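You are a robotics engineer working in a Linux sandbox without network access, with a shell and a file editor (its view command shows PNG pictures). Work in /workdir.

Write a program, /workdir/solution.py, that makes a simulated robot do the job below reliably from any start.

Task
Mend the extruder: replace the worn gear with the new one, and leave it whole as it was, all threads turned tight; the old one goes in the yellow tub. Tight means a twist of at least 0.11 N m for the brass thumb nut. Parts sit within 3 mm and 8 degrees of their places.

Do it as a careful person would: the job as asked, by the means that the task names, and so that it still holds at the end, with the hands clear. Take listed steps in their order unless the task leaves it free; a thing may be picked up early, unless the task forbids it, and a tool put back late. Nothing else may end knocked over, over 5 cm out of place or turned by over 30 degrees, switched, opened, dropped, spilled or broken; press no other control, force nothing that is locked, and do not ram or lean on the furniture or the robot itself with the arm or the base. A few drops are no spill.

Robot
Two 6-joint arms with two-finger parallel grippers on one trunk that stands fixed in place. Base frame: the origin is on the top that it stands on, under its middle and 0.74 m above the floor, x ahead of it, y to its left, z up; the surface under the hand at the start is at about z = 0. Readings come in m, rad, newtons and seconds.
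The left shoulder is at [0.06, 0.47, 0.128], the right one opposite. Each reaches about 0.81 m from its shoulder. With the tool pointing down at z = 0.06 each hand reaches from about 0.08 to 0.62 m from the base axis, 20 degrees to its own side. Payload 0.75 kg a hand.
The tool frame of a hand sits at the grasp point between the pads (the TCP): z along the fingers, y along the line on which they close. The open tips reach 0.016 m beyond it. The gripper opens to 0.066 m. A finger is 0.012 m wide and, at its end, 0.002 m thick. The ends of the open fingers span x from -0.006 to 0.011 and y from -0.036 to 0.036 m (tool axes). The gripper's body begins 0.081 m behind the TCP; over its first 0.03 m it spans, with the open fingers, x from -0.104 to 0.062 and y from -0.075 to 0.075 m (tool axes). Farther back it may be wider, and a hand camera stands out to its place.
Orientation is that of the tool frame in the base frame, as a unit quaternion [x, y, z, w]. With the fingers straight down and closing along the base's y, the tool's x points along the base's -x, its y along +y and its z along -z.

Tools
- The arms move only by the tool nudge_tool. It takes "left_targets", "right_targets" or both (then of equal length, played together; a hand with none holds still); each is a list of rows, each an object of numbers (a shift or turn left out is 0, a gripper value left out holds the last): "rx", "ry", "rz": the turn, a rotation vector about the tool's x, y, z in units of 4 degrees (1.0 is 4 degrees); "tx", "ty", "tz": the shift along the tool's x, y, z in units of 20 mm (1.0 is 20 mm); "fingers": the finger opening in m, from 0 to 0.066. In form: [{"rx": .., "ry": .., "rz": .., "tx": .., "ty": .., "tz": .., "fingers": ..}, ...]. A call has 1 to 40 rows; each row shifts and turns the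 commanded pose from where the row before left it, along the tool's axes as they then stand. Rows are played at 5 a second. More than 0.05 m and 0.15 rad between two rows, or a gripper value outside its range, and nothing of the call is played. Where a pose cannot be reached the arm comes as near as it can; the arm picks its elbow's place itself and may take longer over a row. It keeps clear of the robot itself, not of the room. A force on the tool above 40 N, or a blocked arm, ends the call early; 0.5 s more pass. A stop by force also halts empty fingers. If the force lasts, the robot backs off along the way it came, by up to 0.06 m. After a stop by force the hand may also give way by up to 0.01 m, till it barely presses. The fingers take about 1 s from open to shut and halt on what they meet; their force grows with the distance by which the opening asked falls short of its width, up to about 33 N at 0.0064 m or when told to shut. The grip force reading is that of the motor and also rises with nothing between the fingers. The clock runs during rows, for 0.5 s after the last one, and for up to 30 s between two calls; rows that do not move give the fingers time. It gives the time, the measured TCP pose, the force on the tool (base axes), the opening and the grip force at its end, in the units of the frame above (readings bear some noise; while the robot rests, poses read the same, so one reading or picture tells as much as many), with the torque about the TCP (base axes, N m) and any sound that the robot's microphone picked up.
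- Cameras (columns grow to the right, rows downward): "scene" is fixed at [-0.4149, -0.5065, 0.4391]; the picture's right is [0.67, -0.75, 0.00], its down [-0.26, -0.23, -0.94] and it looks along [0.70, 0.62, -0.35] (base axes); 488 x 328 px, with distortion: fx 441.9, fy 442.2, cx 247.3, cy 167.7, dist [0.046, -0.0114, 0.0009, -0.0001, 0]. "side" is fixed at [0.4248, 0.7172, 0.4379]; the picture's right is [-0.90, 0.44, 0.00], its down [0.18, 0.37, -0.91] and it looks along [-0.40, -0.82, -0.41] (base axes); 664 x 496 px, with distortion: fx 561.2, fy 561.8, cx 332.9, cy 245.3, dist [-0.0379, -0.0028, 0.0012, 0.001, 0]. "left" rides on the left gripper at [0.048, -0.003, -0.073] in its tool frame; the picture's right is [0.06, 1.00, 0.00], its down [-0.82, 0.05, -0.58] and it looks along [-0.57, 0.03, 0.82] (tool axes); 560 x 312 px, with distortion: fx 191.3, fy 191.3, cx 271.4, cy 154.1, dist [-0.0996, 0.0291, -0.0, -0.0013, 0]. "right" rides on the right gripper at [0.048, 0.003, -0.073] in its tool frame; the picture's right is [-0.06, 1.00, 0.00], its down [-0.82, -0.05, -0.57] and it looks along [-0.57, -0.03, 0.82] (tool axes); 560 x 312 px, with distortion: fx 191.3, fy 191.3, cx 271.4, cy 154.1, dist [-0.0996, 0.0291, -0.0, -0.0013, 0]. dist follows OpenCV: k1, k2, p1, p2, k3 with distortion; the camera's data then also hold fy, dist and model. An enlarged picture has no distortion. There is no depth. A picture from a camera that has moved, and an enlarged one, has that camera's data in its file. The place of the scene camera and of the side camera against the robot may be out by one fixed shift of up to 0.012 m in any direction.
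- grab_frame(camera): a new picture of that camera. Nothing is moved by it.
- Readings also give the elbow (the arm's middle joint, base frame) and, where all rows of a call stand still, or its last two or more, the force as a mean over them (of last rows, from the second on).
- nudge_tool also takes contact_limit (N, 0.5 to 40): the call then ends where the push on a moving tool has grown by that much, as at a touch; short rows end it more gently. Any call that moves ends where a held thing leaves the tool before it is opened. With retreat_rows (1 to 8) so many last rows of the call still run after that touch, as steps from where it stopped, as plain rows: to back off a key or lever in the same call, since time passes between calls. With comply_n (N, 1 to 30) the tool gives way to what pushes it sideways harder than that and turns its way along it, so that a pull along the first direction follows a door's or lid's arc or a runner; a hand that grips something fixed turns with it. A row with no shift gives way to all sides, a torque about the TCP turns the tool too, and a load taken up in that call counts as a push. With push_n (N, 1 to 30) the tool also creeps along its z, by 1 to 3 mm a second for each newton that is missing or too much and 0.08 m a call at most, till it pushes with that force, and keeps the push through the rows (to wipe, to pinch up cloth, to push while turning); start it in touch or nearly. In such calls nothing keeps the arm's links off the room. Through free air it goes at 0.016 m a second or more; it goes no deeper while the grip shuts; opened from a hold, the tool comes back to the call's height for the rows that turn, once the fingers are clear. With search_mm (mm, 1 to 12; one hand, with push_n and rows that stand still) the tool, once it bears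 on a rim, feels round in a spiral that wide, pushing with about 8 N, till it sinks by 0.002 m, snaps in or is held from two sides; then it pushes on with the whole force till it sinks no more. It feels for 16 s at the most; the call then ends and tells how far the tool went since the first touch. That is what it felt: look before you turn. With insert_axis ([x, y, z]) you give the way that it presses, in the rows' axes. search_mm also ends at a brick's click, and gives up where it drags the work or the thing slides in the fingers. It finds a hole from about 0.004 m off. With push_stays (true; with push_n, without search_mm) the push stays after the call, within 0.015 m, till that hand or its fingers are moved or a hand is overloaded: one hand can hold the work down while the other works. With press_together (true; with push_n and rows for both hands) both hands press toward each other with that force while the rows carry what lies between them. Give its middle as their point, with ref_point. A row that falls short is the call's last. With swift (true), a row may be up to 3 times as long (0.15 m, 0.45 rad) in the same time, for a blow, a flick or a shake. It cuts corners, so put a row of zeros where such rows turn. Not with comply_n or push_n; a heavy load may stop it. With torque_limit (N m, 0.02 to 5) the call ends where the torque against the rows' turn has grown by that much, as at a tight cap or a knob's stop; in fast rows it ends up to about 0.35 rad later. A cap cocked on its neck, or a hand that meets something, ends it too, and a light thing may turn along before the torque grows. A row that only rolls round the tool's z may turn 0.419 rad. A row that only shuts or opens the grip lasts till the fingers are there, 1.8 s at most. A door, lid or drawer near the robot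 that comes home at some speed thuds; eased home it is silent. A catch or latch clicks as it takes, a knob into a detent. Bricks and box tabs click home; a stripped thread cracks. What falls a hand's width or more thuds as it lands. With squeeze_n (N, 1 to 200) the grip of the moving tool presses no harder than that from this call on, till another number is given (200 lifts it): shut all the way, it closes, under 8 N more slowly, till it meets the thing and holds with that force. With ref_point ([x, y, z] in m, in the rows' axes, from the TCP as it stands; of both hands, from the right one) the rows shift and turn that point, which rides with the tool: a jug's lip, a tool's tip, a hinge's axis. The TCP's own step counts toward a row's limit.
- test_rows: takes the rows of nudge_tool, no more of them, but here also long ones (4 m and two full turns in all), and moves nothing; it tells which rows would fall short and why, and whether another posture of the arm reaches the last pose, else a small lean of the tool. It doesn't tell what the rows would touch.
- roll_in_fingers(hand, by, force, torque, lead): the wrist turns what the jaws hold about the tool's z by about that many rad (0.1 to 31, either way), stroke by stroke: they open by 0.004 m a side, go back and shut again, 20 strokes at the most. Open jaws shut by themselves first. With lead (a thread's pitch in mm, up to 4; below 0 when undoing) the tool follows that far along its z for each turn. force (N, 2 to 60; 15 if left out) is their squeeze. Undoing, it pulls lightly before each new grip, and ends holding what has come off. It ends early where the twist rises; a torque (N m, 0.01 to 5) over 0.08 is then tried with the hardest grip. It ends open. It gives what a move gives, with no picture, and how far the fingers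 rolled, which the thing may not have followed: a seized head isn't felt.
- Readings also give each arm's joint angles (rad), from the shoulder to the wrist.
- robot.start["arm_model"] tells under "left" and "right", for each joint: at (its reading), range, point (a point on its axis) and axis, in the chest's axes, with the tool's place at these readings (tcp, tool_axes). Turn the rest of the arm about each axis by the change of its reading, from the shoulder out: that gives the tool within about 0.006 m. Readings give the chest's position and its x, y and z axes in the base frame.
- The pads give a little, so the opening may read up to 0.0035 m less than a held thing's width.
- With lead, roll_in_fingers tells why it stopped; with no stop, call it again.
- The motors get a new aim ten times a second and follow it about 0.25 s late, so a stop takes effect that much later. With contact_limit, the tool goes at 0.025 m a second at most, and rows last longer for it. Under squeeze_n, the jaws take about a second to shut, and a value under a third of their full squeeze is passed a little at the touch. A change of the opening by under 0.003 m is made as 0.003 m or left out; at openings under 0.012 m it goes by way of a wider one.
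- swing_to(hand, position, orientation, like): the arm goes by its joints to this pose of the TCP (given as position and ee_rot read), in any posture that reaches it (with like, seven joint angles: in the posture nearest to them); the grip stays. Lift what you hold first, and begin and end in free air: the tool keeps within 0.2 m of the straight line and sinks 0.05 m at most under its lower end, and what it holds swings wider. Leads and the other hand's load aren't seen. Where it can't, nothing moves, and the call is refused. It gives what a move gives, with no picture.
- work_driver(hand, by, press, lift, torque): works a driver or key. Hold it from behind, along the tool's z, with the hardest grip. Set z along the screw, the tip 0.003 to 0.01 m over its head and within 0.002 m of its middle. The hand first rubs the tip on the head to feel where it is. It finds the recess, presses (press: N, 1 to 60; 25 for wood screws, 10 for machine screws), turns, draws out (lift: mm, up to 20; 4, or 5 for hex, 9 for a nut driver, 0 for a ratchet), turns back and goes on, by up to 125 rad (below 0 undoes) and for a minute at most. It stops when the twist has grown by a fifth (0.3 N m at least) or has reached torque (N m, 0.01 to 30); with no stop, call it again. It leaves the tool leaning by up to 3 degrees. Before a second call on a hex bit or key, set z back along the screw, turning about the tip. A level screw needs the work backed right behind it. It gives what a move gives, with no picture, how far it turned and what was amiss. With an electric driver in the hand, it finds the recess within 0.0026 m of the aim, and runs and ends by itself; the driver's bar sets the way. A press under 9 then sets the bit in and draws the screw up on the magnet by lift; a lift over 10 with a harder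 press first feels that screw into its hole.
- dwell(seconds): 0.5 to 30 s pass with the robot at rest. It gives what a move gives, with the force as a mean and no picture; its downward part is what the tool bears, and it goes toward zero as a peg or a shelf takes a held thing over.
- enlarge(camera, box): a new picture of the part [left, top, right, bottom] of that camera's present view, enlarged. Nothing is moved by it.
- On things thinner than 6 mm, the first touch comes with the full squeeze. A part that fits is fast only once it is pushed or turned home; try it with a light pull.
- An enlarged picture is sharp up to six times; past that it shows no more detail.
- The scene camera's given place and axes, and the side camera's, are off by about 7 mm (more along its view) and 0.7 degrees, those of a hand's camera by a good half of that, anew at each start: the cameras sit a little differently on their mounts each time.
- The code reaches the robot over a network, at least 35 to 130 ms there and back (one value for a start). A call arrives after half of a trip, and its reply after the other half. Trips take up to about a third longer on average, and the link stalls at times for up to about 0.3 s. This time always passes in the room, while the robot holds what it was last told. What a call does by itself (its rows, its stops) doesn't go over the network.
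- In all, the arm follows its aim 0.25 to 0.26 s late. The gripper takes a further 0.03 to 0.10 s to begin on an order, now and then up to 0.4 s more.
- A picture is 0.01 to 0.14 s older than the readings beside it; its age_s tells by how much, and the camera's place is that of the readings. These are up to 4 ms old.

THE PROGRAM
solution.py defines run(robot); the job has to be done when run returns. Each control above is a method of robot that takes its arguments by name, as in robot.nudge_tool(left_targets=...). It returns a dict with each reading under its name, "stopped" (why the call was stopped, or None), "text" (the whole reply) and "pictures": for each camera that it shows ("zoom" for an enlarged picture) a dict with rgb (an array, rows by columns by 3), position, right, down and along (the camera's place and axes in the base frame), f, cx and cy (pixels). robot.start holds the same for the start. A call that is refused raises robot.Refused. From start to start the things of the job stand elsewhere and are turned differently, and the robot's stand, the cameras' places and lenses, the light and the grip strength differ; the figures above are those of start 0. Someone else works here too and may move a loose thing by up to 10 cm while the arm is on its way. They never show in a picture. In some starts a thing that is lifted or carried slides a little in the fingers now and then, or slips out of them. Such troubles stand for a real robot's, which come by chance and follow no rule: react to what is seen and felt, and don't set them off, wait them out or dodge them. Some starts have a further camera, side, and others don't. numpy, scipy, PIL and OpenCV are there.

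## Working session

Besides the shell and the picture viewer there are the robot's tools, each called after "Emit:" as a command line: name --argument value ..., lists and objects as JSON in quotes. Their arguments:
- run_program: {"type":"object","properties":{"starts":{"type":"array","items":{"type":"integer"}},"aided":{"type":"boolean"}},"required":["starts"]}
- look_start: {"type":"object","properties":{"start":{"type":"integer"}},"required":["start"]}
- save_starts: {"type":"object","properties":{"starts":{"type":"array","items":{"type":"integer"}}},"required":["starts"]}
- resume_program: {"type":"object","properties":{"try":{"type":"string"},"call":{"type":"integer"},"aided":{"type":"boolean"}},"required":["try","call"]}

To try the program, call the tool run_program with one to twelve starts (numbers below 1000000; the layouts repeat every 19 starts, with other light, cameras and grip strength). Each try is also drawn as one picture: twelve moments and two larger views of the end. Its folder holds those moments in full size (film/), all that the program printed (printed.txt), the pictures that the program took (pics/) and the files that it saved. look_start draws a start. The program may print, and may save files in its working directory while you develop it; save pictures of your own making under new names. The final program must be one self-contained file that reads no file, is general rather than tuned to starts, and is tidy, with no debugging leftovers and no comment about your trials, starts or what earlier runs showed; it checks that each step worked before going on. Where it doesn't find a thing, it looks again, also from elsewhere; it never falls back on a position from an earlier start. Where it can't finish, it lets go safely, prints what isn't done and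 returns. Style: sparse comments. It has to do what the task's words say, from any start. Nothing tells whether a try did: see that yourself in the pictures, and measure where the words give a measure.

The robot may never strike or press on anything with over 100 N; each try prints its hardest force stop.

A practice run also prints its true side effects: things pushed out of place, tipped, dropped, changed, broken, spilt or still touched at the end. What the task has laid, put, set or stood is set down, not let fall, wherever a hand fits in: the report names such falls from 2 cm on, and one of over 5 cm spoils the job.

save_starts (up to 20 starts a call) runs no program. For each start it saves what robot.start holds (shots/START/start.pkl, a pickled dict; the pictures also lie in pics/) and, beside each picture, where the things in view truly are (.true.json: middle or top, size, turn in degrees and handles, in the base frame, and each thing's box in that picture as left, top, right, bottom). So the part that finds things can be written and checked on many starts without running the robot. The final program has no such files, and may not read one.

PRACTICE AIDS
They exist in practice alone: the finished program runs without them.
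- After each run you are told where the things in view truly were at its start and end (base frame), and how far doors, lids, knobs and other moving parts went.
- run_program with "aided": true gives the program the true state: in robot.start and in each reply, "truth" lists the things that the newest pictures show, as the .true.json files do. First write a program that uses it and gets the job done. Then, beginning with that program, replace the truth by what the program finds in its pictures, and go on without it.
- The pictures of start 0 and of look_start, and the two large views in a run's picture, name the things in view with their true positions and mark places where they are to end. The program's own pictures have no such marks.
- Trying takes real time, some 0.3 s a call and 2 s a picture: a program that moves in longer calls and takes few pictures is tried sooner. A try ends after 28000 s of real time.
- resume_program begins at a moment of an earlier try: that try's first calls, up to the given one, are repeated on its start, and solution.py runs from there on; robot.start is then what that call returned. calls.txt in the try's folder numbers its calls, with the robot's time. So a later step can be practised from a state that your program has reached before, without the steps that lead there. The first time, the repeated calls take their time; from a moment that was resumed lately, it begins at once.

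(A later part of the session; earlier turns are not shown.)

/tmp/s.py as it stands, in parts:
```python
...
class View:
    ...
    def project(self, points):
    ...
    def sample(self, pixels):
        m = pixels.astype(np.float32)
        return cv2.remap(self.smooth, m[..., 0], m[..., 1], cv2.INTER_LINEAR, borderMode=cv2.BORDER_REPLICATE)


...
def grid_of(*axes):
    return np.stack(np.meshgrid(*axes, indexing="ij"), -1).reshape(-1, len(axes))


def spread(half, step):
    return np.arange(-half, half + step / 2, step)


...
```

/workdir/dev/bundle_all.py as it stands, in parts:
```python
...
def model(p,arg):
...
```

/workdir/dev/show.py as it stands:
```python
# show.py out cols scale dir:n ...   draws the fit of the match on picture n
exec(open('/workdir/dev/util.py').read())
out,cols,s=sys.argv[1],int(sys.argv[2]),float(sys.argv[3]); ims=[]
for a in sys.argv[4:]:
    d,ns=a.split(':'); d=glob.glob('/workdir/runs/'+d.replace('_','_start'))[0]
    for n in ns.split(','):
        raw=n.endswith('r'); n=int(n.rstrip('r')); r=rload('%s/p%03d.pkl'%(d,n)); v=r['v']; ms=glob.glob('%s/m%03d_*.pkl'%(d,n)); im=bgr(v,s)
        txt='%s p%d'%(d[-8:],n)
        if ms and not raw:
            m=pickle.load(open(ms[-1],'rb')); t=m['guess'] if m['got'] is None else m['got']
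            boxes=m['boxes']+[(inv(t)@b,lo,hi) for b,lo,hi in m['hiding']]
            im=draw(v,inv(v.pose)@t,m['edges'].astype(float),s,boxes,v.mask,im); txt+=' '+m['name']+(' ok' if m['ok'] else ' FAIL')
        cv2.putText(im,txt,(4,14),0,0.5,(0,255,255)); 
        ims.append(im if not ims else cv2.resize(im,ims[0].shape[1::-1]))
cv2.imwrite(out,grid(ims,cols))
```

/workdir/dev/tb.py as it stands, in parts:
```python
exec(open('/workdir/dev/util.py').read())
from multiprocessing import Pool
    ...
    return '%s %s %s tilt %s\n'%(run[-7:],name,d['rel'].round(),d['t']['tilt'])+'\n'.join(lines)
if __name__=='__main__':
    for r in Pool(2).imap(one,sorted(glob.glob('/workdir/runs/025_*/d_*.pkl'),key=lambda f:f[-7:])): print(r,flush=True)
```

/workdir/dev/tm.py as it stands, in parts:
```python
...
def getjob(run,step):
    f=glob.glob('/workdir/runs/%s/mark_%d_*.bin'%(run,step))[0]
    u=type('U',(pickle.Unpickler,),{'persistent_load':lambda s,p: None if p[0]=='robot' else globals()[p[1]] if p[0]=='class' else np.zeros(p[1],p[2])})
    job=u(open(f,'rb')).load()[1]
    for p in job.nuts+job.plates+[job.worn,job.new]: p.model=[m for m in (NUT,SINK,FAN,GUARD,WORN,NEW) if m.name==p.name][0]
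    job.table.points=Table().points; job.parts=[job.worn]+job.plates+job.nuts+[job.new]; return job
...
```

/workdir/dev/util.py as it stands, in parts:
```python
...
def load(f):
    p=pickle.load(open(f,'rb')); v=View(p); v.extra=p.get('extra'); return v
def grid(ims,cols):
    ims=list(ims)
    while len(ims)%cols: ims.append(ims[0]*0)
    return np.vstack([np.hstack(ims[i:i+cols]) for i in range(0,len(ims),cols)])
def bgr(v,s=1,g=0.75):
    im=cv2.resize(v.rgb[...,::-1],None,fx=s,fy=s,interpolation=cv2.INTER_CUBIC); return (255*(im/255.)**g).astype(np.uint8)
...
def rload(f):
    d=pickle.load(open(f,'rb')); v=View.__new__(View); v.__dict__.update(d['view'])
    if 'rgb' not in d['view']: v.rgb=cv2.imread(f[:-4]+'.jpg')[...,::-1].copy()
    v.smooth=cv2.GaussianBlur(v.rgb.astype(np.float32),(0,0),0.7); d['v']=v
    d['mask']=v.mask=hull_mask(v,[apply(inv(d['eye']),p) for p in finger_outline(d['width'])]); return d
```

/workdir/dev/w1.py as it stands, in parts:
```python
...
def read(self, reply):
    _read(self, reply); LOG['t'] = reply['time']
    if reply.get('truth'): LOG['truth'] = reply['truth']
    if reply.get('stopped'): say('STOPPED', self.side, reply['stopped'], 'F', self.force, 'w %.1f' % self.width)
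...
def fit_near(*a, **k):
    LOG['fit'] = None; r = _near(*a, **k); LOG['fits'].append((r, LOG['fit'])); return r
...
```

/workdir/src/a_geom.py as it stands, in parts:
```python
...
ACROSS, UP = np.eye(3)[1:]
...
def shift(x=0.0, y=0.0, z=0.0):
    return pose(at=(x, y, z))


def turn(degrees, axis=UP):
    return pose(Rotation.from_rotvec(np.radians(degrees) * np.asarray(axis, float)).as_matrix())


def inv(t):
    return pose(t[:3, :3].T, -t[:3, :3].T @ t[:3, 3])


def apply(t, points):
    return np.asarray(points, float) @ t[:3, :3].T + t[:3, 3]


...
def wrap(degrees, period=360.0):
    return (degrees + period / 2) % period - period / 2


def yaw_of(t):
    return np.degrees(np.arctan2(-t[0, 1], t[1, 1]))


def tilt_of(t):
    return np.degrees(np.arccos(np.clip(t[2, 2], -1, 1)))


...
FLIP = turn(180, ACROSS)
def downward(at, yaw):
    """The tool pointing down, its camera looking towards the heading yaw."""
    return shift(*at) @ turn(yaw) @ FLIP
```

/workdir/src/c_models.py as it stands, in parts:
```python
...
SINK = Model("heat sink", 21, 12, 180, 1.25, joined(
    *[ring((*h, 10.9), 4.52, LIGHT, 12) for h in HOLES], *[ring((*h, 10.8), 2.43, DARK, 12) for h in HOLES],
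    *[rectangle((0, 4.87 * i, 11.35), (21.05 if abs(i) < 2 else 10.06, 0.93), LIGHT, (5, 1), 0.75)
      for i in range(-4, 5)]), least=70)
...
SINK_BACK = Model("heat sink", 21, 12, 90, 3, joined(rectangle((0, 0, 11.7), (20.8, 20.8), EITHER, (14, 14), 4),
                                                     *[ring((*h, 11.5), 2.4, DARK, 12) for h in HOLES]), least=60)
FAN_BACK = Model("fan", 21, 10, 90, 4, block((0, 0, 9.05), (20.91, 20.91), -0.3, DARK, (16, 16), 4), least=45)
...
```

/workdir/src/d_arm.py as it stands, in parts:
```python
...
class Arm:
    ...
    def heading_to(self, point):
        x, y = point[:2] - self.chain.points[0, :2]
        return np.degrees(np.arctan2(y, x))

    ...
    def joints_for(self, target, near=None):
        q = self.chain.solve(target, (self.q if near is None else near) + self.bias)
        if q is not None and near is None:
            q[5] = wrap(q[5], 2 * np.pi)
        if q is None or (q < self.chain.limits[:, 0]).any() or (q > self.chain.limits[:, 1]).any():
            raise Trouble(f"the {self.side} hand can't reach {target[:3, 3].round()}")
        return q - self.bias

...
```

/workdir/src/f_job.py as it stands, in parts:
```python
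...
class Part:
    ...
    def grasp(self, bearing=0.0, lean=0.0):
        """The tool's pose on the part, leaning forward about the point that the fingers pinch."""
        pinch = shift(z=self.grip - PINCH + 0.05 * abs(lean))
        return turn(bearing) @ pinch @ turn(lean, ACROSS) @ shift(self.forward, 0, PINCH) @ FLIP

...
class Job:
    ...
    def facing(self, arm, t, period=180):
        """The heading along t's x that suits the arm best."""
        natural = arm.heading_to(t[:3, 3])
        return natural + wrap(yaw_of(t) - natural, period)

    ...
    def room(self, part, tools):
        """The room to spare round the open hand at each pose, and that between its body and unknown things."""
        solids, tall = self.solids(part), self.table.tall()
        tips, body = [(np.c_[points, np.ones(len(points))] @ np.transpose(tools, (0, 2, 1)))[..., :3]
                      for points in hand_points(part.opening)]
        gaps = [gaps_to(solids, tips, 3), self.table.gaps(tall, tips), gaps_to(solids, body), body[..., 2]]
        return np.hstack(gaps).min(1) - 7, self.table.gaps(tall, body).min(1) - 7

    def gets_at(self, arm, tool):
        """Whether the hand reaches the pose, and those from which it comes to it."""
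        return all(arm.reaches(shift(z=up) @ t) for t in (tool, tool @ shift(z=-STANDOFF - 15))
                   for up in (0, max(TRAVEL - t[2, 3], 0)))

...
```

View /workdir/pics/m.png

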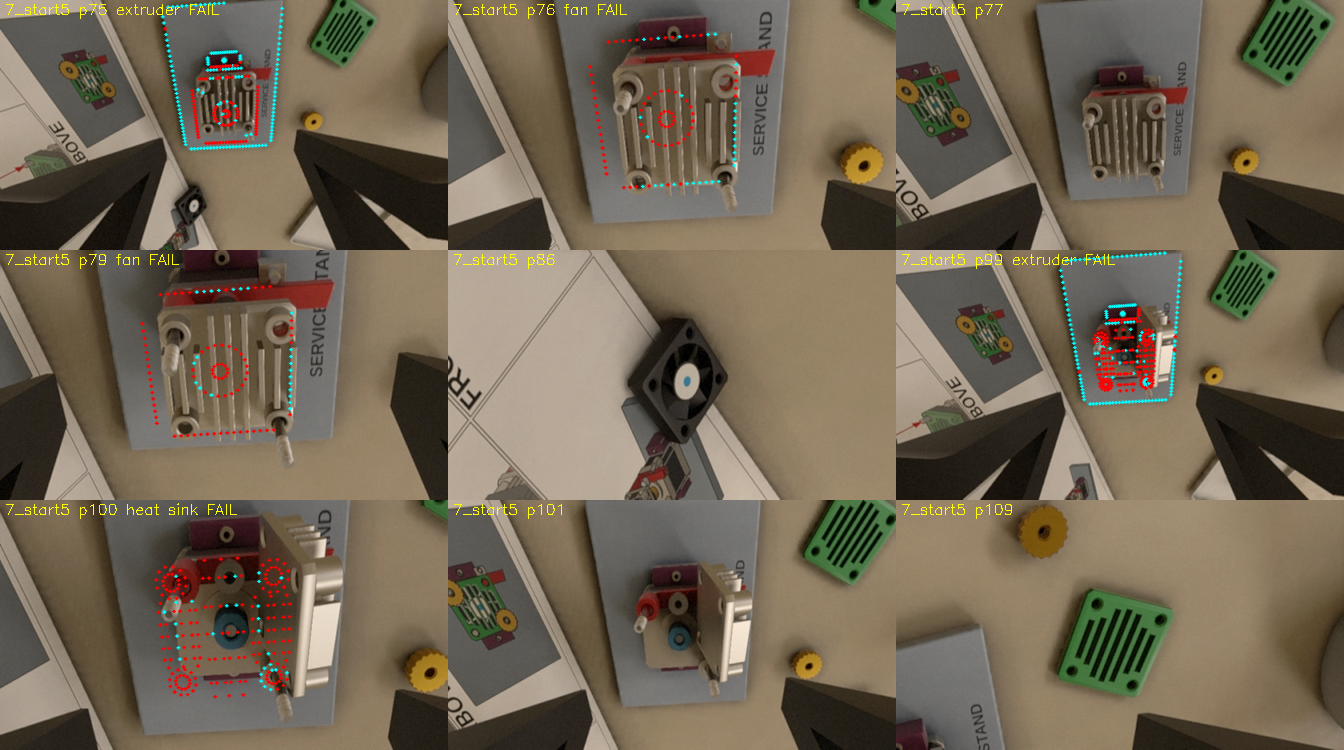

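```bash
cd /workdir && grep -A14 "DROP fan p135" runs/027_start0/printed.txt | head -16 | cut -c1-170; grep -A8 "DROP guard p47" runs/027_start0/printed.txt | head -9| cut -c1-170;  grep -A8 "DROP fan p62" runs/027_start1/printed.txt | head -9| cut -c1-170; grep -A45 "DROP fan p129" runs/027_start4/printed.txt | cut -c1-170 | head -64 | grep -v "  at "
```

```text
 887 c525 DROP fan p135-136 true [ 8. 49. 17.] t0 found [ 6. 53. 11.] t0
 887 c525 grasp_for fan R
 887 c525  -> right aside -18 lean -0 room [-10.16  19.97]
 887 c525 pick_up R fan (0.0 3.0 18.5 y90.0 t180.0)
 895 c529  p137 fan ok sh 1.00 n 83 (237.5 30.0 11.9 y-37.2 t0.4) d [ 1.25 -3.79  4.48  0.38 -0.24  0.29]
 897 c531  p138 fan FAIL sh 0.61 n 23 (235.7 26.6 11.9 y-35.6 t0.1) d [ 0.66 -3.69  0.04  0.06 -0.07  1.57]
 897 c531  TROUBLE the fan can't be picked up
 897 c531 recover R fan
 902 c536  p140 examine (239.5 36.0 5.0 y50.0 t0.0) True 0.98 (238.3 32.6 10.9 y53.1 t1.7)
 902 c536 DROP fan p139-140 true [ 8. 49. 17.] t0 found [ 6. 52. 15.] t0
 902 c536 grasp_for fan R
 902 c536  -> right aside -18 lean -0 room [-10.8   19.97]
 902 c536 pick_up R fan (0.0 3.0 18.5 y90.0 t180.0)
 910 c540  p141 fan ok sh 1.00 n 84 (237.8 30.2 11.7 y-37.1 t0.5) d [ 1.08 -2.17  0.81  0.53 -0.08 -0.18]
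 912 c542  p142 fan FAIL sh 1.00 n 11 (237.5 30.0 11.9 y-37.0 t0.0) d [-0.14 -0.41  0.2   0.    0.    0.15]
--
 337 c204 DROP guard p47-57 true [-95. -29.   3.] t180 found [-96. -27.   3.] t0
 337 c204 grasp_for guard R
 337 c204  -> right aside 27 lean -0 room [  5.35 -17.  ]
 337 c204 pick_up R guard (0.0 3.0 17.8 y90.0 t180.0)
 357 c208  p058 guard ok sh 0.90 n 146 (107.8 46.9 -0.2 y22.7 t0.4) d [-1.9  -2.69 -0.26  0.38  0.03 -0.14]
 359 c210  p059 guard ok sh 0.91 n 147 (108.2 46.7 -0.1 y22.7 t0.6) d [ 0.31 -0.25  0.11  0.6   0.04  0.05]
 362 c212  settle 2 True [ 0.79 -0.44  1.32 -0.15 -0.13  0.05]
 378 c225  descend 13 [ 0.82  0.25 -6.54]
 378 c225  grip R guard (108.2 46.7 -0.1 y22.7 t0.0)
 426 c267 DROP fan p62-64 true [ 13. -19.  85.] t5 found [ 13. -20.  84.] t0
 426 c267 grasp_for fan R
 426 c267  -> right aside -18 lean -30 room [-2.84 36.94]
 426 c267 pick_up R fan (-0.0 -3.9 19.8 y90.0 t150.0)
 436 c271  p065 fan ok sh 0.83 n 83 (147.4 -106.7 82.4 y-32.1 t3.7) d [ 0.94  1.48  3.29  3.54  1.2  -1.41]
 439 c273  p066 fan FAIL sh 0.56 n 56 (147.1 -108.0 81.8 y-33.4 t0.6) d [ 0.54 -1.26 -0.58 -0.21  0.53 -1.3 ]
 439 c273  TROUBLE the fan can't be picked up
 439 c273 recover R fan
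 444 c277  is_home R fan
 888 c492 DROP fan p129-130 true [ 35. -99.   5.] t180 found [  34. -102.    3.] t5 BACK
 888 c492 grasp_for fan R
 888 c492  -> right aside -30 lean -0 room [  4.29 -27.  ]
 888 c492 pick_up R fan (3.0 0.0 18.5 y-0.0 t180.0)
 903 c496  p131 fan ok sh 1.00 n 64 (100.2 -61.2 -0.8 y55.4 t1.3) d [-2.25 -3.99  0.02  3.22  4.66  1.02]
 905 c498  p132 fan ok sh 1.00 n 64 (100.7 -61.3 -0.4 y55.3 t1.2) d [ 0.21 -0.51  0.4   0.49  0.05 -0.01]
 908 c500  settle 2 True [-0.96  0.19 -0.72  0.06  0.12  0.2 ]
 921 c511  descend 11 [ 0.28 -0.57 -0.62]
 921 c511  grip R fan (100.7 -61.3 -0.4 y55.3 t1.2)
 923 c512   -> True w 41.6 F [ 0.1  6.  -0.1] held (3.0 0.0 19.0 y-0.0 t179.8)
 924 c514  p133 fan ok sh 1.00 n 47 (100.7 -60.4 28.6 y55.4 t0.2) d [ 0.53 -0.11  0.1   0.1  -1.53 -0.12]
 924 c514 turn_over R
 924 c514  spot_for fan [R] (41.0, -49.0)
 924 c514   -> (40.0 -270.0 0.0 y33.5 t0.0)
 924 c514  set_down R (40.0 -270.0 0.0 y33.5 t0.0)
 932 c517   p134 fan ok sh 1.00 n 46 (41.7 -270.6 131.0 y33.5 t2.2) d [-0.05 -0.   -0.03 -0.12 -0.01 -0.04]
 936 c519   release R
 938 c520    -> (41.9 -268.2 -0.3 y33.8 t0.4) in stand (-251.4 116.9 -0.3 y-45.3 t0.3) F [-1.3 -3.7 -2.1]
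 938 c520   lower (40.0 -270.0 0.0 y33.5 t0.0) -> (41.9 -268.2 -0.3 y33.8 t0.4) true [ 249. -121.    5.] t180
 939 c522   p135 fan ok sh 1.00 n 64 (41.2 -267.7 -0.7 y33.9 t0.6) d [-0.31  0.77 -0.42  0.12  0.6   0.11]
 939 c522  pick_up R fan (10.8 0.0 15.4 y-0.0 t139.0)
 948 c527   p136 fan ok sh 0.91 n 58 (40.8 -266.4 1.0 y33.8 t0.6) d [ 0.44  1.27  1.73  0.11 -0.54 -0.04]
 950 c529   p137 fan ok sh 1.00 n 64 (41.3 -266.9 0.2 y33.8 t0.0) d [ 0.17 -0.67 -0.8  -0.04 -0.01 -0.05]
 953 c531   settle 2 True [-0.95  0.15 -0.99  0.04  0.18 -0.01]
 956 c534   descend 3 [-0.91  3.15 -1.34]
 956 c534   grip R fan (41.3 -266.9 0.2 y33.8 t0.0)
 958 c535    -> True w 41.6 F [0.9 0.9 4.5] held (-0.4 0.0 20.0 y0.7 t139.9)
 960 c537   p138 fan FAIL sh 0.82 n 41 (40.6 -266.3 22.9 y35.1 t1.7) d [-0.35 -1.38 -4.67  1.54 -1.68  0.78]
 965 c539  release R
 967 c540   -> (46.1 -264.4 19.6 y33.1 t82.5) in stand (-246.8 113.5 19.6 y-46.0 t82.3) F [-4.8  4.  -4.3]
 967 c540  lower (45.5 -264.1 21.2 y33.8 t90.0) -> (46.1 -264.4 19.6 y33.1 t82.5) true [ 248. -125.   21.] t88
 983 c550  settle 9 True [-1.22  1.02 -0.33  0.21  4.72 -1.11]
 983 c550  grip R fan (45.5 -264.1 21.2 y33.8 t90.0)
 986 c551   -> True w 41.6 F [ -4.9 -10.1   9.4] held (-1.7 0.0 4.1 y0.1 t37.2)
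 993 c554  STOPPED right stopped in row 6 (right hand): the force on the tool passed its limit at 52 N (the readings are from after the stop); the commanded pose is now t
lution.py", line 648, in send
    self.swing_joints(self.q)
    ~~~~~~~~~~~~~~~~~^^^^^^^^
  File "solution.py", line 610, in swing_joints
    self.read(self.robot.swing_to(hand=self.side, position=(self.aim[:3, 3] / 1000).tolist(), like=like,
              ~~~~~~~~~~~~~~~~~~~^^^^^^^^^^^^^^^^^^^^^^^^^^^^^^^^^^^^^^^^^^^^^^^^^^^^^^^^^^^^^^^^^^^^^^^
                                  orientation=Rotation.from_matrix(self.aim[:3, :3]).as_quat().tolist()))
                                  ^^^^^^^^^^^^^^^^^^^^^^^^^^^^^^^^^^^^^^^^^^^^^^^^^^^^^^^^^^^^^^^^^^^^^^
  File "solution.py", line 1439, in f
--
DROP fan p129-130 true [ 35. -99. 5.] t180 found [ 34. -102. 3.] t5 BACK
found no way there; nothing moved
```

```bash
cd /workdir && for s in 1 2 3 5 6 7; do echo == $s; grep -E "STOPPED" runs/027_start$s/printed.txt | head -2 | cut -c1-200; grep -B4 -m1 STOPPED runs/027_start$s/printed.txt | cut -c1-150 | head -4;  grep -E "lower" runs/027_start$s/printed.txt | grep -A1 -m2 "t90.0)" | cut -c1-150; done;  python3 dev/show.py pics/m.png 3 0.8 027_0:138,142,59 027_1:66 027_4:137,138 027_7:59r,111r,112r; ls runs/027_start4/film
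```

```text
== 1
2986 c1917   STOPPED right stopped in row 8 (right hand): the held thing left the tool; the commanded pose is now the measured one F [2.2 2.5 1.5] w 0.0
4022 c2597   STOPPED right stopped in row 4 (right hand): the held thing left the tool; the commanded pose is now the measured one F [-1.6 -6.1  0.1] w 0.0
2978 c1915 turn_over R
2978 c1915  spot_for heat sink [R] (41.0, -49.0)
2978 c1915   -> (295.0 -90.0 0.0 y119.1 t0.0)
2978 c1915  set_down R (295.0 -90.0 0.0 y119.1 t0.0)
 641 c392  lower (292.1 -85.8 14.3 y119.5 t90.0) -> (292.8 -83.0 21.8 y119.2 t91.0) true [-106.  168.    6.] t180
 655 c399  lower (295.0 -91.0 5.3 y119.5 t180.0) -> (295.3 -90.1 12.5 y119.5 t179.1) true [-106.  168.    6.] t180
--
 761 c469  lower (293.4 -89.3 14.3 y116.4 t90.0) -> (294.5 -87.6 22.4 y115.8 t90.9) true [-106.  168.    6.] t180
 776 c476  lower (296.0 -94.7 5.3 y116.4 t180.0) -> (296.8 -91.9 14.0 y116.3 t178.4) true [-106.  168.    6.] t180
== 2
1347 c855  STOPPED right stopped in row 6 (right hand): the force on the tool passed its limit at 40 N (the readings are from after the stop); the commanded pose is now the measured one F [1.6 0.5 0.6
2677 c1732  STOPPED right stopped in row 6 (right hand): the force on the tool passed its limit at 40 N (the readings are from after the stop); the commanded pose is now the measured one F [1.5 0.9 0.
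1332 c849  lower (73.7 -172.6 13.8 y55.4 t90.0) -> (74.8 -167.7 20.3 y56.0 t91.5) true [  27. -151.    6.] t0
1338 c851  settle 1 True [-1.01 -0.2   0.82  0.23 -0.14  0.45]
1338 c851  grip R heat sink (73.7 -172.6 13.8 y55.4 t90.0)
1340 c852   -> True w 41.2 F [-0.5 -3.5 -0.1] held (0.8 0.0 6.3 y-0.6 t49.0)
 612 c378  lower (74.9 -175.1 14.2 y55.9 t90.0) -> (74.3 -169.7 21.0 y56.8 t92.0) true [  27. -151.    6.] t0
 629 c386  lower (71.6 -180.1 5.2 y55.9 t180.0) -> (71.0 -175.9 11.7 y57.0 t178.0) true [  27. -151.    6.] t0
--
 725 c452  lower (74.1 -174.9 14.5 y55.4 t90.0) -> (75.1 -170.7 20.9 y56.0 t91.9) true [  27. -151.    6.] t0
 742 c460  lower (70.7 -179.8 5.5 y55.4 t180.0) -> (71.1 -178.0 11.7 y56.1 t178.1) true [  27. -151.    6.] t0
== 3
1084 c612  STOPPED right stopped in row 5 (right hand): the force on the tool passed its limit at 52 N (the readings are from after the stop); the commanded pose is now the measured one F [-0.2  2.1  
1088 c615  STOPPED right stopped in row 9 (right hand): the force on the tool passed its limit at 51 N (the readings are from after the stop); the commanded pose is now the measured one F [0.2 1.9 1.7
1049 c593 pick_up R heat sink (-3.0 0.0 18.0 y180.0 t180.0)
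1064 c597  p160 heat sink ok sh 0.80 n 83 (182.3 -200.9 -5.0 y-86.7 t0.7) d [-4.62  0.83 -4.16 -0.02 -0.68  0.11]
1066 c599  p161 heat sink ok sh 0.81 n 84 (182.1 -200.1 -6.2 y-86.3 t0.3) d [-0.83 -0.19 -1.22  0.26 -0.04  0.35]
1082 c611  settle 12 True [-0.85 -1.36 -1.99  0.21 -0.35  0.09]
 557 c322  lower (174.8 -188.1 20.8 y95.3 t90.0) -> (175.3 -184.6 23.3 y95.5 t91.1) true [  91. -153.   21.] t90
 572 c329  lower (175.3 -194.1 11.8 y95.3 t180.0) -> (175.4 -191.1 14.6 y95.6 t178.6) true [  91. -152.    6.] t0
--
 707 c414  lower (173.5 -187.2 26.2 y94.6 t90.0) -> (173.2 -186.5 24.1 y94.5 t90.2) true [  89. -153.   21.] t94
 722 c421  lower (174.0 -193.2 17.2 y94.6 t180.0) -> (173.8 -192.4 17.3 y94.8 t179.3) true [  86. -152.   10.] t168
== 5
2304 c1424  STOPPED right stopped in row 5 (right hand): the force on the tool passed its limit at 40 N (the readings are from after the stop); the commanded pose is now the measured one F [-2.2  1.2 
2288 c1417  lower (90.0 -158.3 15.8 y55.9 t90.0) -> (95.1 -154.4 21.8 y55.7 t91.9) true [  9. -20.  77.] t102
2294 c1420  settle 2 True [ 0.59  1.31  0.02  0.09 -0.01  0.16]
2294 c1420  grip R heat sink (90.0 -158.3 15.8 y55.9 t90.0)
2297 c1421   -> True w 41.1 F [0.2 0.4 0.1] held (-1.4 0.0 7.7 y-0.2 t48.9)
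 716 c402  lower (87.9 -159.1 15.7 y55.1 t90.0) -> (89.3 -153.8 21.3 y55.3 t92.1) true [  9. -20.  77.] t102
 732 c410  lower (84.4 -164.0 6.7 y55.1 t180.0) -> (86.3 -162.0 13.7 y55.0 t177.9) true [  9. -20.  77.] t102
--
 827 c474  lower (89.7 -158.7 15.6 y55.2 t90.0) -> (92.6 -154.2 21.7 y55.2 t92.2) true [  9. -20.  77.] t102
 842 c481  lower (86.2 -163.7 6.6 y55.2 t180.0) -> (86.8 -160.3 14.6 y55.6 t177.6) true [  9. -20.  77.] t102
== 6
 639 c371  lower (150.9 -130.4 24.6 y16.8 t90.0) -> (150.2 -129.6 22.6 y17.1 t89.9) true [149. -43.  21.] t93
 654 c378  lower (145.1 -132.2 15.6 y16.8 t180.0) -> (146.4 -131.4 15.2 y16.7 t179.5) true [147. -41.   6.] t0
--
2281 c896  lower (266.2 230.6 15.6 y-78.2 t90.0) -> (268.0 225.4 21.4 y-78.1 t91.8) true [ 215. -123.    6.] t180
2296 c903  lower (265.0 236.5 6.6 y-78.2 t180.0) -> (266.7 231.9 14.4 y-78.1 t177.6) true [ 215. -123.    6.] t180
== 7
 820 c484  STOPPED left stopped in row 6 (left hand): the force on the tool passed its limit at 49 N (the readings are from after the stop); the commanded pose is now the measured one F [3.  1.4 1.1] 
 940 c559  STOPPED left stopped in row 6 (left hand): the force on the tool passed its limit at 50 N (the readings are from after the stop); the commanded pose is now the measured one F [ 3.8  2.1 -0.
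 804 c477  lower (65.1 221.1 16.8 y-147.8 t90.0) -> (64.6 217.2 21.9 y-147.2 t91.2) true [-49.  58.  15.] t22
 811 c480  settle 2 True [-0.18  0.04  0.66  0.1  -0.18 -0.05]
 811 c480  grip L heat sink (65.1 221.1 16.8 y-147.8 t90.0)
 813 c481   -> True w 41.4 F [-2.  -2.1 -0.2] held (0.4 0.0 6.8 y0.0 t49.2)
 550 c323  lower (89.3 177.6 22.4 y-25.0 t90.0) -> (89.8 176.1 22.2 y-25.3 t90.3) true [-188.  -98.   21.] t90
 565 c330  lower (84.8 179.7 11.4 y-25.0 t180.0) -> (85.0 179.9 14.6 y-25.2 t179.1) true [-188.  -99.    5.] t0
--
 804 c477  lower (65.1 221.1 16.8 y-147.8 t90.0) -> (64.6 217.2 21.9 y-147.2 t91.2) true [-49.  58.  15.] t22
 822 c486  lower (70.2 224.3 7.8 y-147.8 t180.0) -> (71.9 225.2 13.8 y-147.6 t179.1) true [-49.  58.  15.] t22
00_0s.png
01_37s.png
02_71s.png
03_109s.png
04_162s.png
05_231s.png
06_322s.png
07_446s.png
08_626s.png
09_748s.png
10_880s.png
11_993s.png
```

View /workdir/pics/m.png

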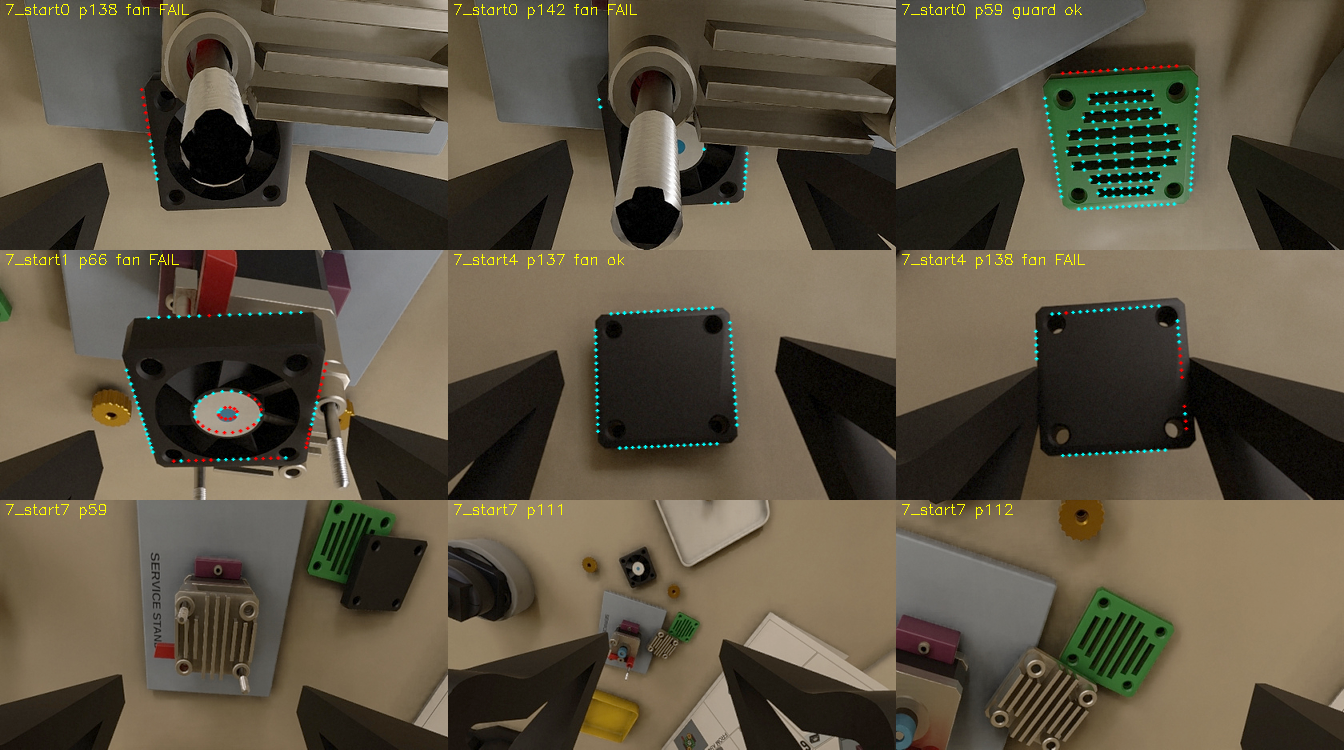

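```bash
cd /workdir && cat > dev/te.py <<'E'
exec(open('/workdir/dev/util.py').read())
LIM={'0':140,'1':97,'2':85,'3':150,'4':131,'5':109,'6':260,'7':141}
def records(pat='027'):
    for f in sorted(glob.glob('/workdir/runs/%s_*/e*.pkl'%pat)):
        s=f.split('start')[1].split('/')[0]; n=int(f[-7:-4])
        if pat!='027' or n<=LIM[s]: yield s,n,f,pickle.load(open(f,'rb'))
if __name__=='__main__':
    ims=[]
    for s,n,f,e in records():
        if e['name']!='heat sink': continue
        fr=max(e['fits'][:15],key=lambda x:x[0]); bk=max(e['fits'][15:],key=lambda x:x[0]) if len(e['fits'])>15 else (0,None)
        if max(fr[0],bk[0])<0.6: continue
        v=rload(f.replace('/e','/p'))['v']; im=bgr(v,0.5)[:,50:230].copy()
        cv2.putText(im,'%s:%d %.2f %.2f'%(s,n,fr[0],bk[0]),(2,12),0,0.45,(0,255,255)); ims.append(im)
    print(len(ims)); cv2.imwrite('/workdir/pics/m.png',grid([cv2.resize(i,(180,156)) for i in ims[:48]],8))
E
python3 dev/te.py
```

```text
31
```

View /workdir/pics/m.png

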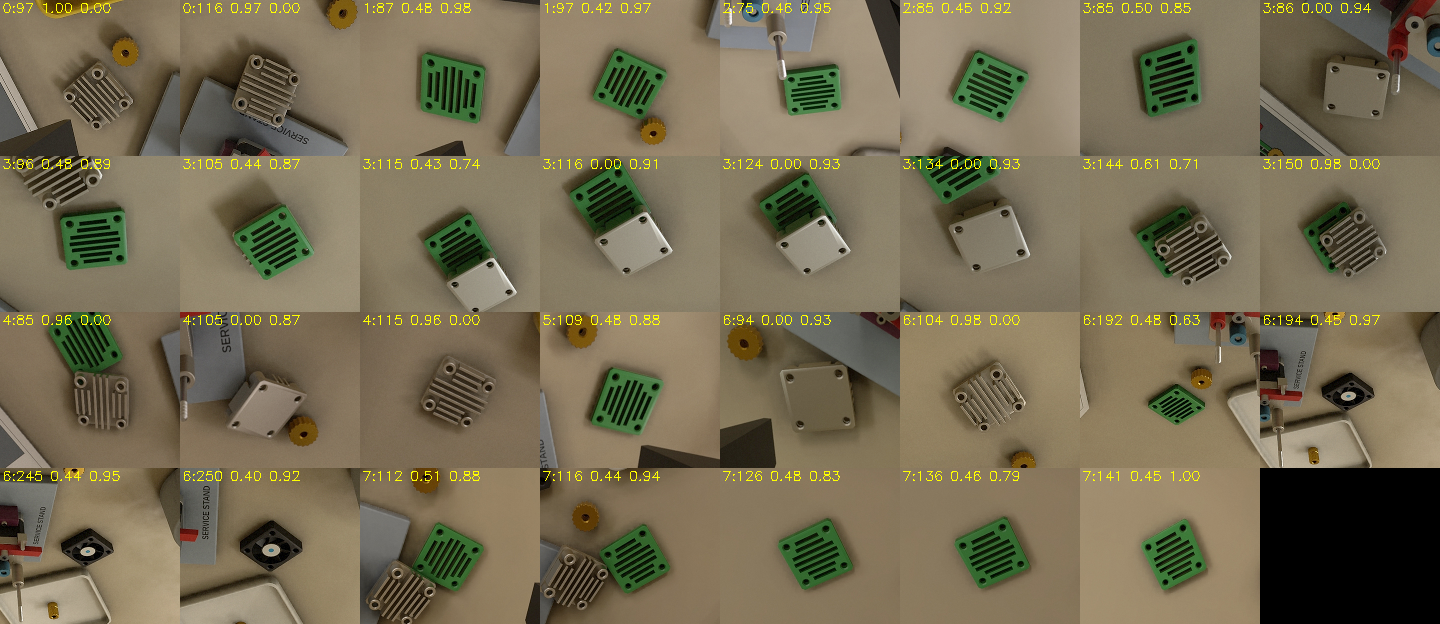

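```bash
cd /workdir && cat > dev/te2.py <<'E'
__name__='x'
exec(open('/workdir/dev/te.py').read().split('if __name__')[0])
cv2.setNumThreads(1)
def plainness(view,t,model):
    points = apply(inv(view.pose) @ t, grid_of(spread(12, 1), spread(12, 1), [model.height]))
    tone = view.sample(view.project(points)[None])[0].sum(1)
    return np.ptp(np.percentile(tone, (5, 95))) / np.median(view.smooth.sum(2))
out=[]
for s,n,f,e in records():
    if len(e['fits'])<30: continue
    bk=max(e['fits'][15:],key=lambda x:x[0])
    if bk[0]<0.7: continue
    v=rload(f.replace('/e','/p'))['v']; out.append('%s:%d %s %.2f pl %.2f'%(s,n,e['name'][:3],bk[0],plainness(v,bk[1],SINK_BACK if e['name']!='fan' else FAN_BACK)))
print('; '.join(out))
STEEP=[turn(a) @ turn(tilt, ACROSS) @ turn(-a) for tilt, step in ((70,30),) for a in range(0, 360, step)]
for n in (101,104,107):
    f='/workdir/runs/027_start5/e%03d.pkl'%n; e=pickle.load(open(f,'rb')); v=rload(f.replace('/e','/p'))['v']
    for m in (SINK,SINK_BACK):
        mid=shift(z=6); t0=time.time() if 'time' in dir() else 0
        fits=[fit_near(v,m,e['guess']@mid@t@inv(mid),(24,8,10,90),e['solids']) for t in STEEP]
        for sh,t in sorted(fits,key=lambda x:-x[0])[:2]: print(n,m is SINK,'%.2f'%sh,apply(inv(e['stand'])@t,(0,0,6)).round(),tilt_of(t).round(),'%.2f'%plainness(v,t,m))
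E
python3 dev/te2.py; python3 dev/show.py pics/m.png 3 0.8 027_5:101r,104r,107r 025_2:61r,62r,63r 025_4:54r,55r,56r
```

```text
1:87 hea 0.98 pl 0.55; 1:97 hea 0.97 pl 0.48; 2:75 hea 0.95 pl 0.56; 2:85 hea 0.92 pl 0.49; 3:85 hea 0.85 pl 0.55; 3:86 hea 0.94 pl 0.07; 3:96 hea 0.89 pl 0.58; 3:105 hea 0.87 pl 0.52; 3:115 hea 0.74 pl 0.47; 3:116 hea 0.91 pl 0.13; 3:124 hea 0.93 pl 0.12; 3:134 hea 0.93 pl 0.10; 3:144 hea 0.71 pl 0.87; 4:105 hea 0.87 pl 0.16; 4:130 fan 1.00 pl 0.06; 5:85 fan 0.80 pl 0.60; 5:109 hea 0.88 pl 0.61; 6:94 hea 0.93 pl 0.05; 6:194 hea 0.97 pl 1.69; 6:245 hea 0.95 pl 1.68; 6:250 hea 0.92 pl 1.63; 7:65 fan 0.81 pl 0.68; 7:75 fan 0.82 pl 0.68; 7:93 fan 1.00 pl 0.02; 7:112 hea 0.88 pl 0.49; 7:116 hea 0.94 pl 0.52; 7:126 hea 0.83 pl 0.47; 7:136 hea 0.79 pl 0.47; 7:141 hea 1.00 pl 0.46
101 True 0.00 [ -6.  17. 103.] 57.0 2.40
101 True 0.00 [-18.  25.  92.] 71.0 2.35
101 False 0.00 [ -7.  -9. 105.] 62.0 0.26
101 False 0.00 [-4.  8. 79.] 69.0 0.71
104 True 0.00 [ 6. 11. 71.] 64.0 1.37
104 True 0.00 [-19.  26.  92.] 72.0 2.03
104 False 0.00 [ -6. -14.  91.] 72.0 0.16
104 False 0.00 [-8. 17. 67.] 80.0 2.30
107 True 0.00 [ -4.  11. 101.] 65.0 1.76
107 True 0.00 [-12.  16.  94.] 67.0 2.21
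107 False 0.00 [-4. -1. 91.] 70.0 0.51
107 False 0.00 [  2. -16.  91.] 73.0 0.58
```

View /workdir/pics/m.png

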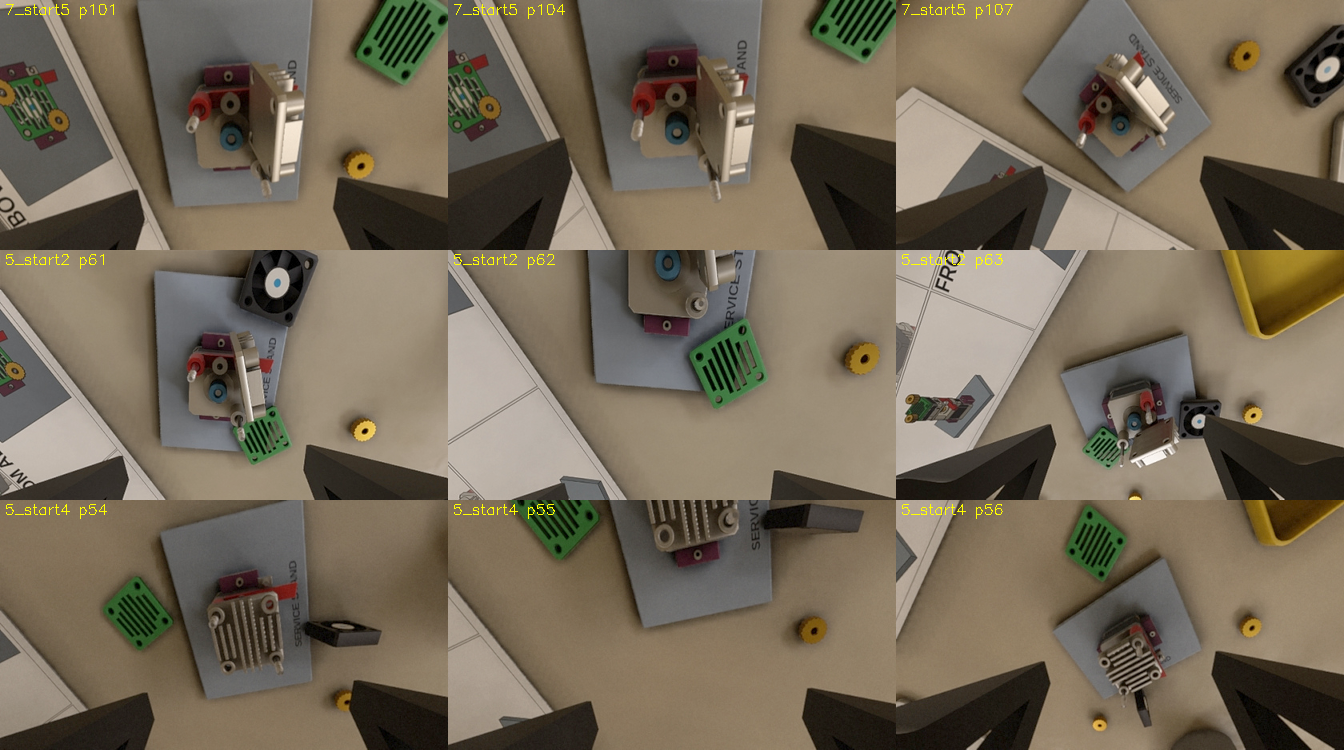

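```bash
cd /workdir && ls runs/027_start0 | grep mark | tr '\n' ' '; cat > dev/tg.py <<'E'
__name__='cap'
exec(open('/workdir/dev/tm.py').read().split("if __name__")[0])
def fix(job):
    for p in job.parts: p.faces=[p.model]
    for a in job.arms: a.chain.limits[4,0]=0.3
job=getjob('027_start0',7); fix(job); part=job.plates[1]; part.place=shift(237.5,30,11.9)@turn(-37.2)
print(inv(job.stand)@part.place)
arm=job.arms[1]; usual = job.facing(arm, job.stand) - yaw_of(job.stand)
for b in (0,90,180,270):
    for lean in (-49,-30,-15,0,15,30,41):
        t=part.place@part.grasp(usual+b,lean); n,f=job.room(part,[t])
        print(b,lean,'%.0f %.0f'%(n[0],f[0]),[(int(wrap(yaw_of(t@FLIP)-a.heading_to(t[:3,3]))),bool(job.gets_at(a,t))) for a in job.arms])
E
python3 dev/tg.py
```

```text
mark_0_2.bin mark_1_49.bin mark_2_116.bin mark_3_173.bin mark_4_260.bin mark_5_331.bin mark_6_394.bin mark_7_495.bin [[ 0.99 -0.13  0.    7.76]
 [ 0.13  0.99  0.01 49.59]
 [-0.   -0.01  1.   10.41]
 [ 0.    0.    0.    1.  ]]
0 -49 -13 -43 [(-149, False), (72, True)]
0 -30 -17 -42 [(-149, False), (72, True)]
0 -15 -22 -2 [(-149, True), (72, True)]
0 0 -25 43 [(-148, True), (71, True)]
0 15 -21 64 [(-148, True), (71, True)]
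0 30 -25 48 [(-148, True), (71, False)]
0 41 -24 24 [(-148, True), (70, False)]
90 -49 2 -28 [(-60, True), (162, False)]
90 -30 -3 -17 [(-59, True), (162, False)]
90 -15 -11 15 [(-59, True), (162, False)]
90 0 -13 28 [(-58, True), (161, True)]
90 15 -12 43 [(-58, True), (161, True)]
90 30 -14 53 [(-58, True), (161, True)]
90 41 -15 61 [(-58, False), (161, True)]
180 -49 -24 13 [(31, True), (-108, False)]
180 -30 -25 50 [(31, True), (-108, False)]
180 -15 -24 23 [(30, True), (-108, True)]
180 0 -24 -2 [(30, True), (-107, True)]
180 15 -18 -22 [(30, True), (-107, True)]
180 30 -15 -46 [(30, False), (-107, True)]
180 41 -13 -49 [(30, False), (-106, True)]
270 -49 -15 63 [(121, False), (-18, True)]
270 -30 -15 43 [(121, True), (-18, True)]
270 -15 -15 33 [(120, True), (-17, True)]
270 0 -13 19 [(120, True), (-17, True)]
270 15 -6 13 [(120, True), (-17, False)]
270 30 1 -14 [(119, True), (-17, False)]
270 41 2 -32 [(119, True), (-17, False)]
```

```bash
cd /workdir && python3 - <<'E'
__name__='cap'
exec(open('/workdir/dev/tm.py').read().split("if __name__")[0])
job=getjob('027_start0',7); a=job.arms[1]; a.chain.limits[4,0]=-2
for d in (170,200,250,300,350,450):
    print(d,[a.joints_for(downward((60,-470+d,z),90))[4].round(2) for z in (20,150)])
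last=None
for f in sorted(glob.glob('/workdir/runs/027_start4/p*.pkl')):
    r=pickle.load(open(f,'rb')); t=[x['centre'] for x in r['truth'] or [] if x['name']=='yellow tub' and 'centre' in x]
    if t and t!=last: print(f[-8:],t); last=t
ims=[cv2.imread(f) for f in sorted(glob.glob('/workdir/runs/027_start4/film/*'))[-2:]]; cv2.imwrite('/workdir/pics/m.png',np.hstack(ims))
E
grep -E "spot_for|turn_over|lower|-> \(" runs/027_start4/printed.txt | sed -n '/turn_over/,$p' | head -12 | cut -c1-140
```

```text
170 [np.float64(0.78), np.float64(1.38)]
200 [np.float64(0.76), np.float64(1.33)]
250 [np.float64(0.76), np.float64(1.28)]
300 [np.float64(0.79), np.float64(1.26)]
350 [np.float64(0.84), np.float64(1.28)]
450 [np.float64(1.0), np.float64(1.38)]
p001.pkl [[0.245, -0.247, 0.015]]
p138.pkl [[0.247, -0.248, 0.015]]
 748 c404 turn_over R
 748 c404  spot_for heat sink [R] (41.0, -49.0)
 748 c404   -> (355.0 -345.0 0.0 y-6.3 t0.0)
 765 c411    -> (355.4 -342.3 2.1 y-96.4 t0.5) in stand (-263.7 -205.1 3.1 y-175.4 t0.5) F [ 1.9 -0.2 -2.2]
 765 c411   lower (355.0 -345.0 0.0 y-96.7 t0.0) -> (355.4 -342.3 2.1 y-96.4 t0.5) true [266. 200.   6.] t180
 793 c429   -> (362.9 -340.5 23.2 y-6.3 t90.3) in stand (-260.4 -212.1 24.2 y-85.2 t90.4) F [ 0.3  2.  -6.2]
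 793 c429  lower (362.2 -341.4 24.7 y-6.4 t90.0) -> (362.9 -340.5 23.2 y-6.3 t90.3) true [261. 203.  21.] t91
 809 c436   -> (357.5 -340.2 16.1 y-6.7 t179.1) in stand (-261.1 -206.7 17.1 y-85.6 t179.1) F [ 1.6  1.4 -6.7]
 809 c436  lower (356.3 -340.8 15.7 y-6.4 t180.0) -> (357.5 -340.2 16.1 y-6.7 t179.1) true [261. 204.   6.] t0
 859 c468   -> (204.6 -44.0 70.5 y78.8 t0.1) in stand (-0.3 -0.3 69.6 y0.2 t0.1) F [-2.5 -5.8 -1.8]
 924 c514 turn_over R
 924 c514  spot_for fan [R] (41.0, -49.0)
```

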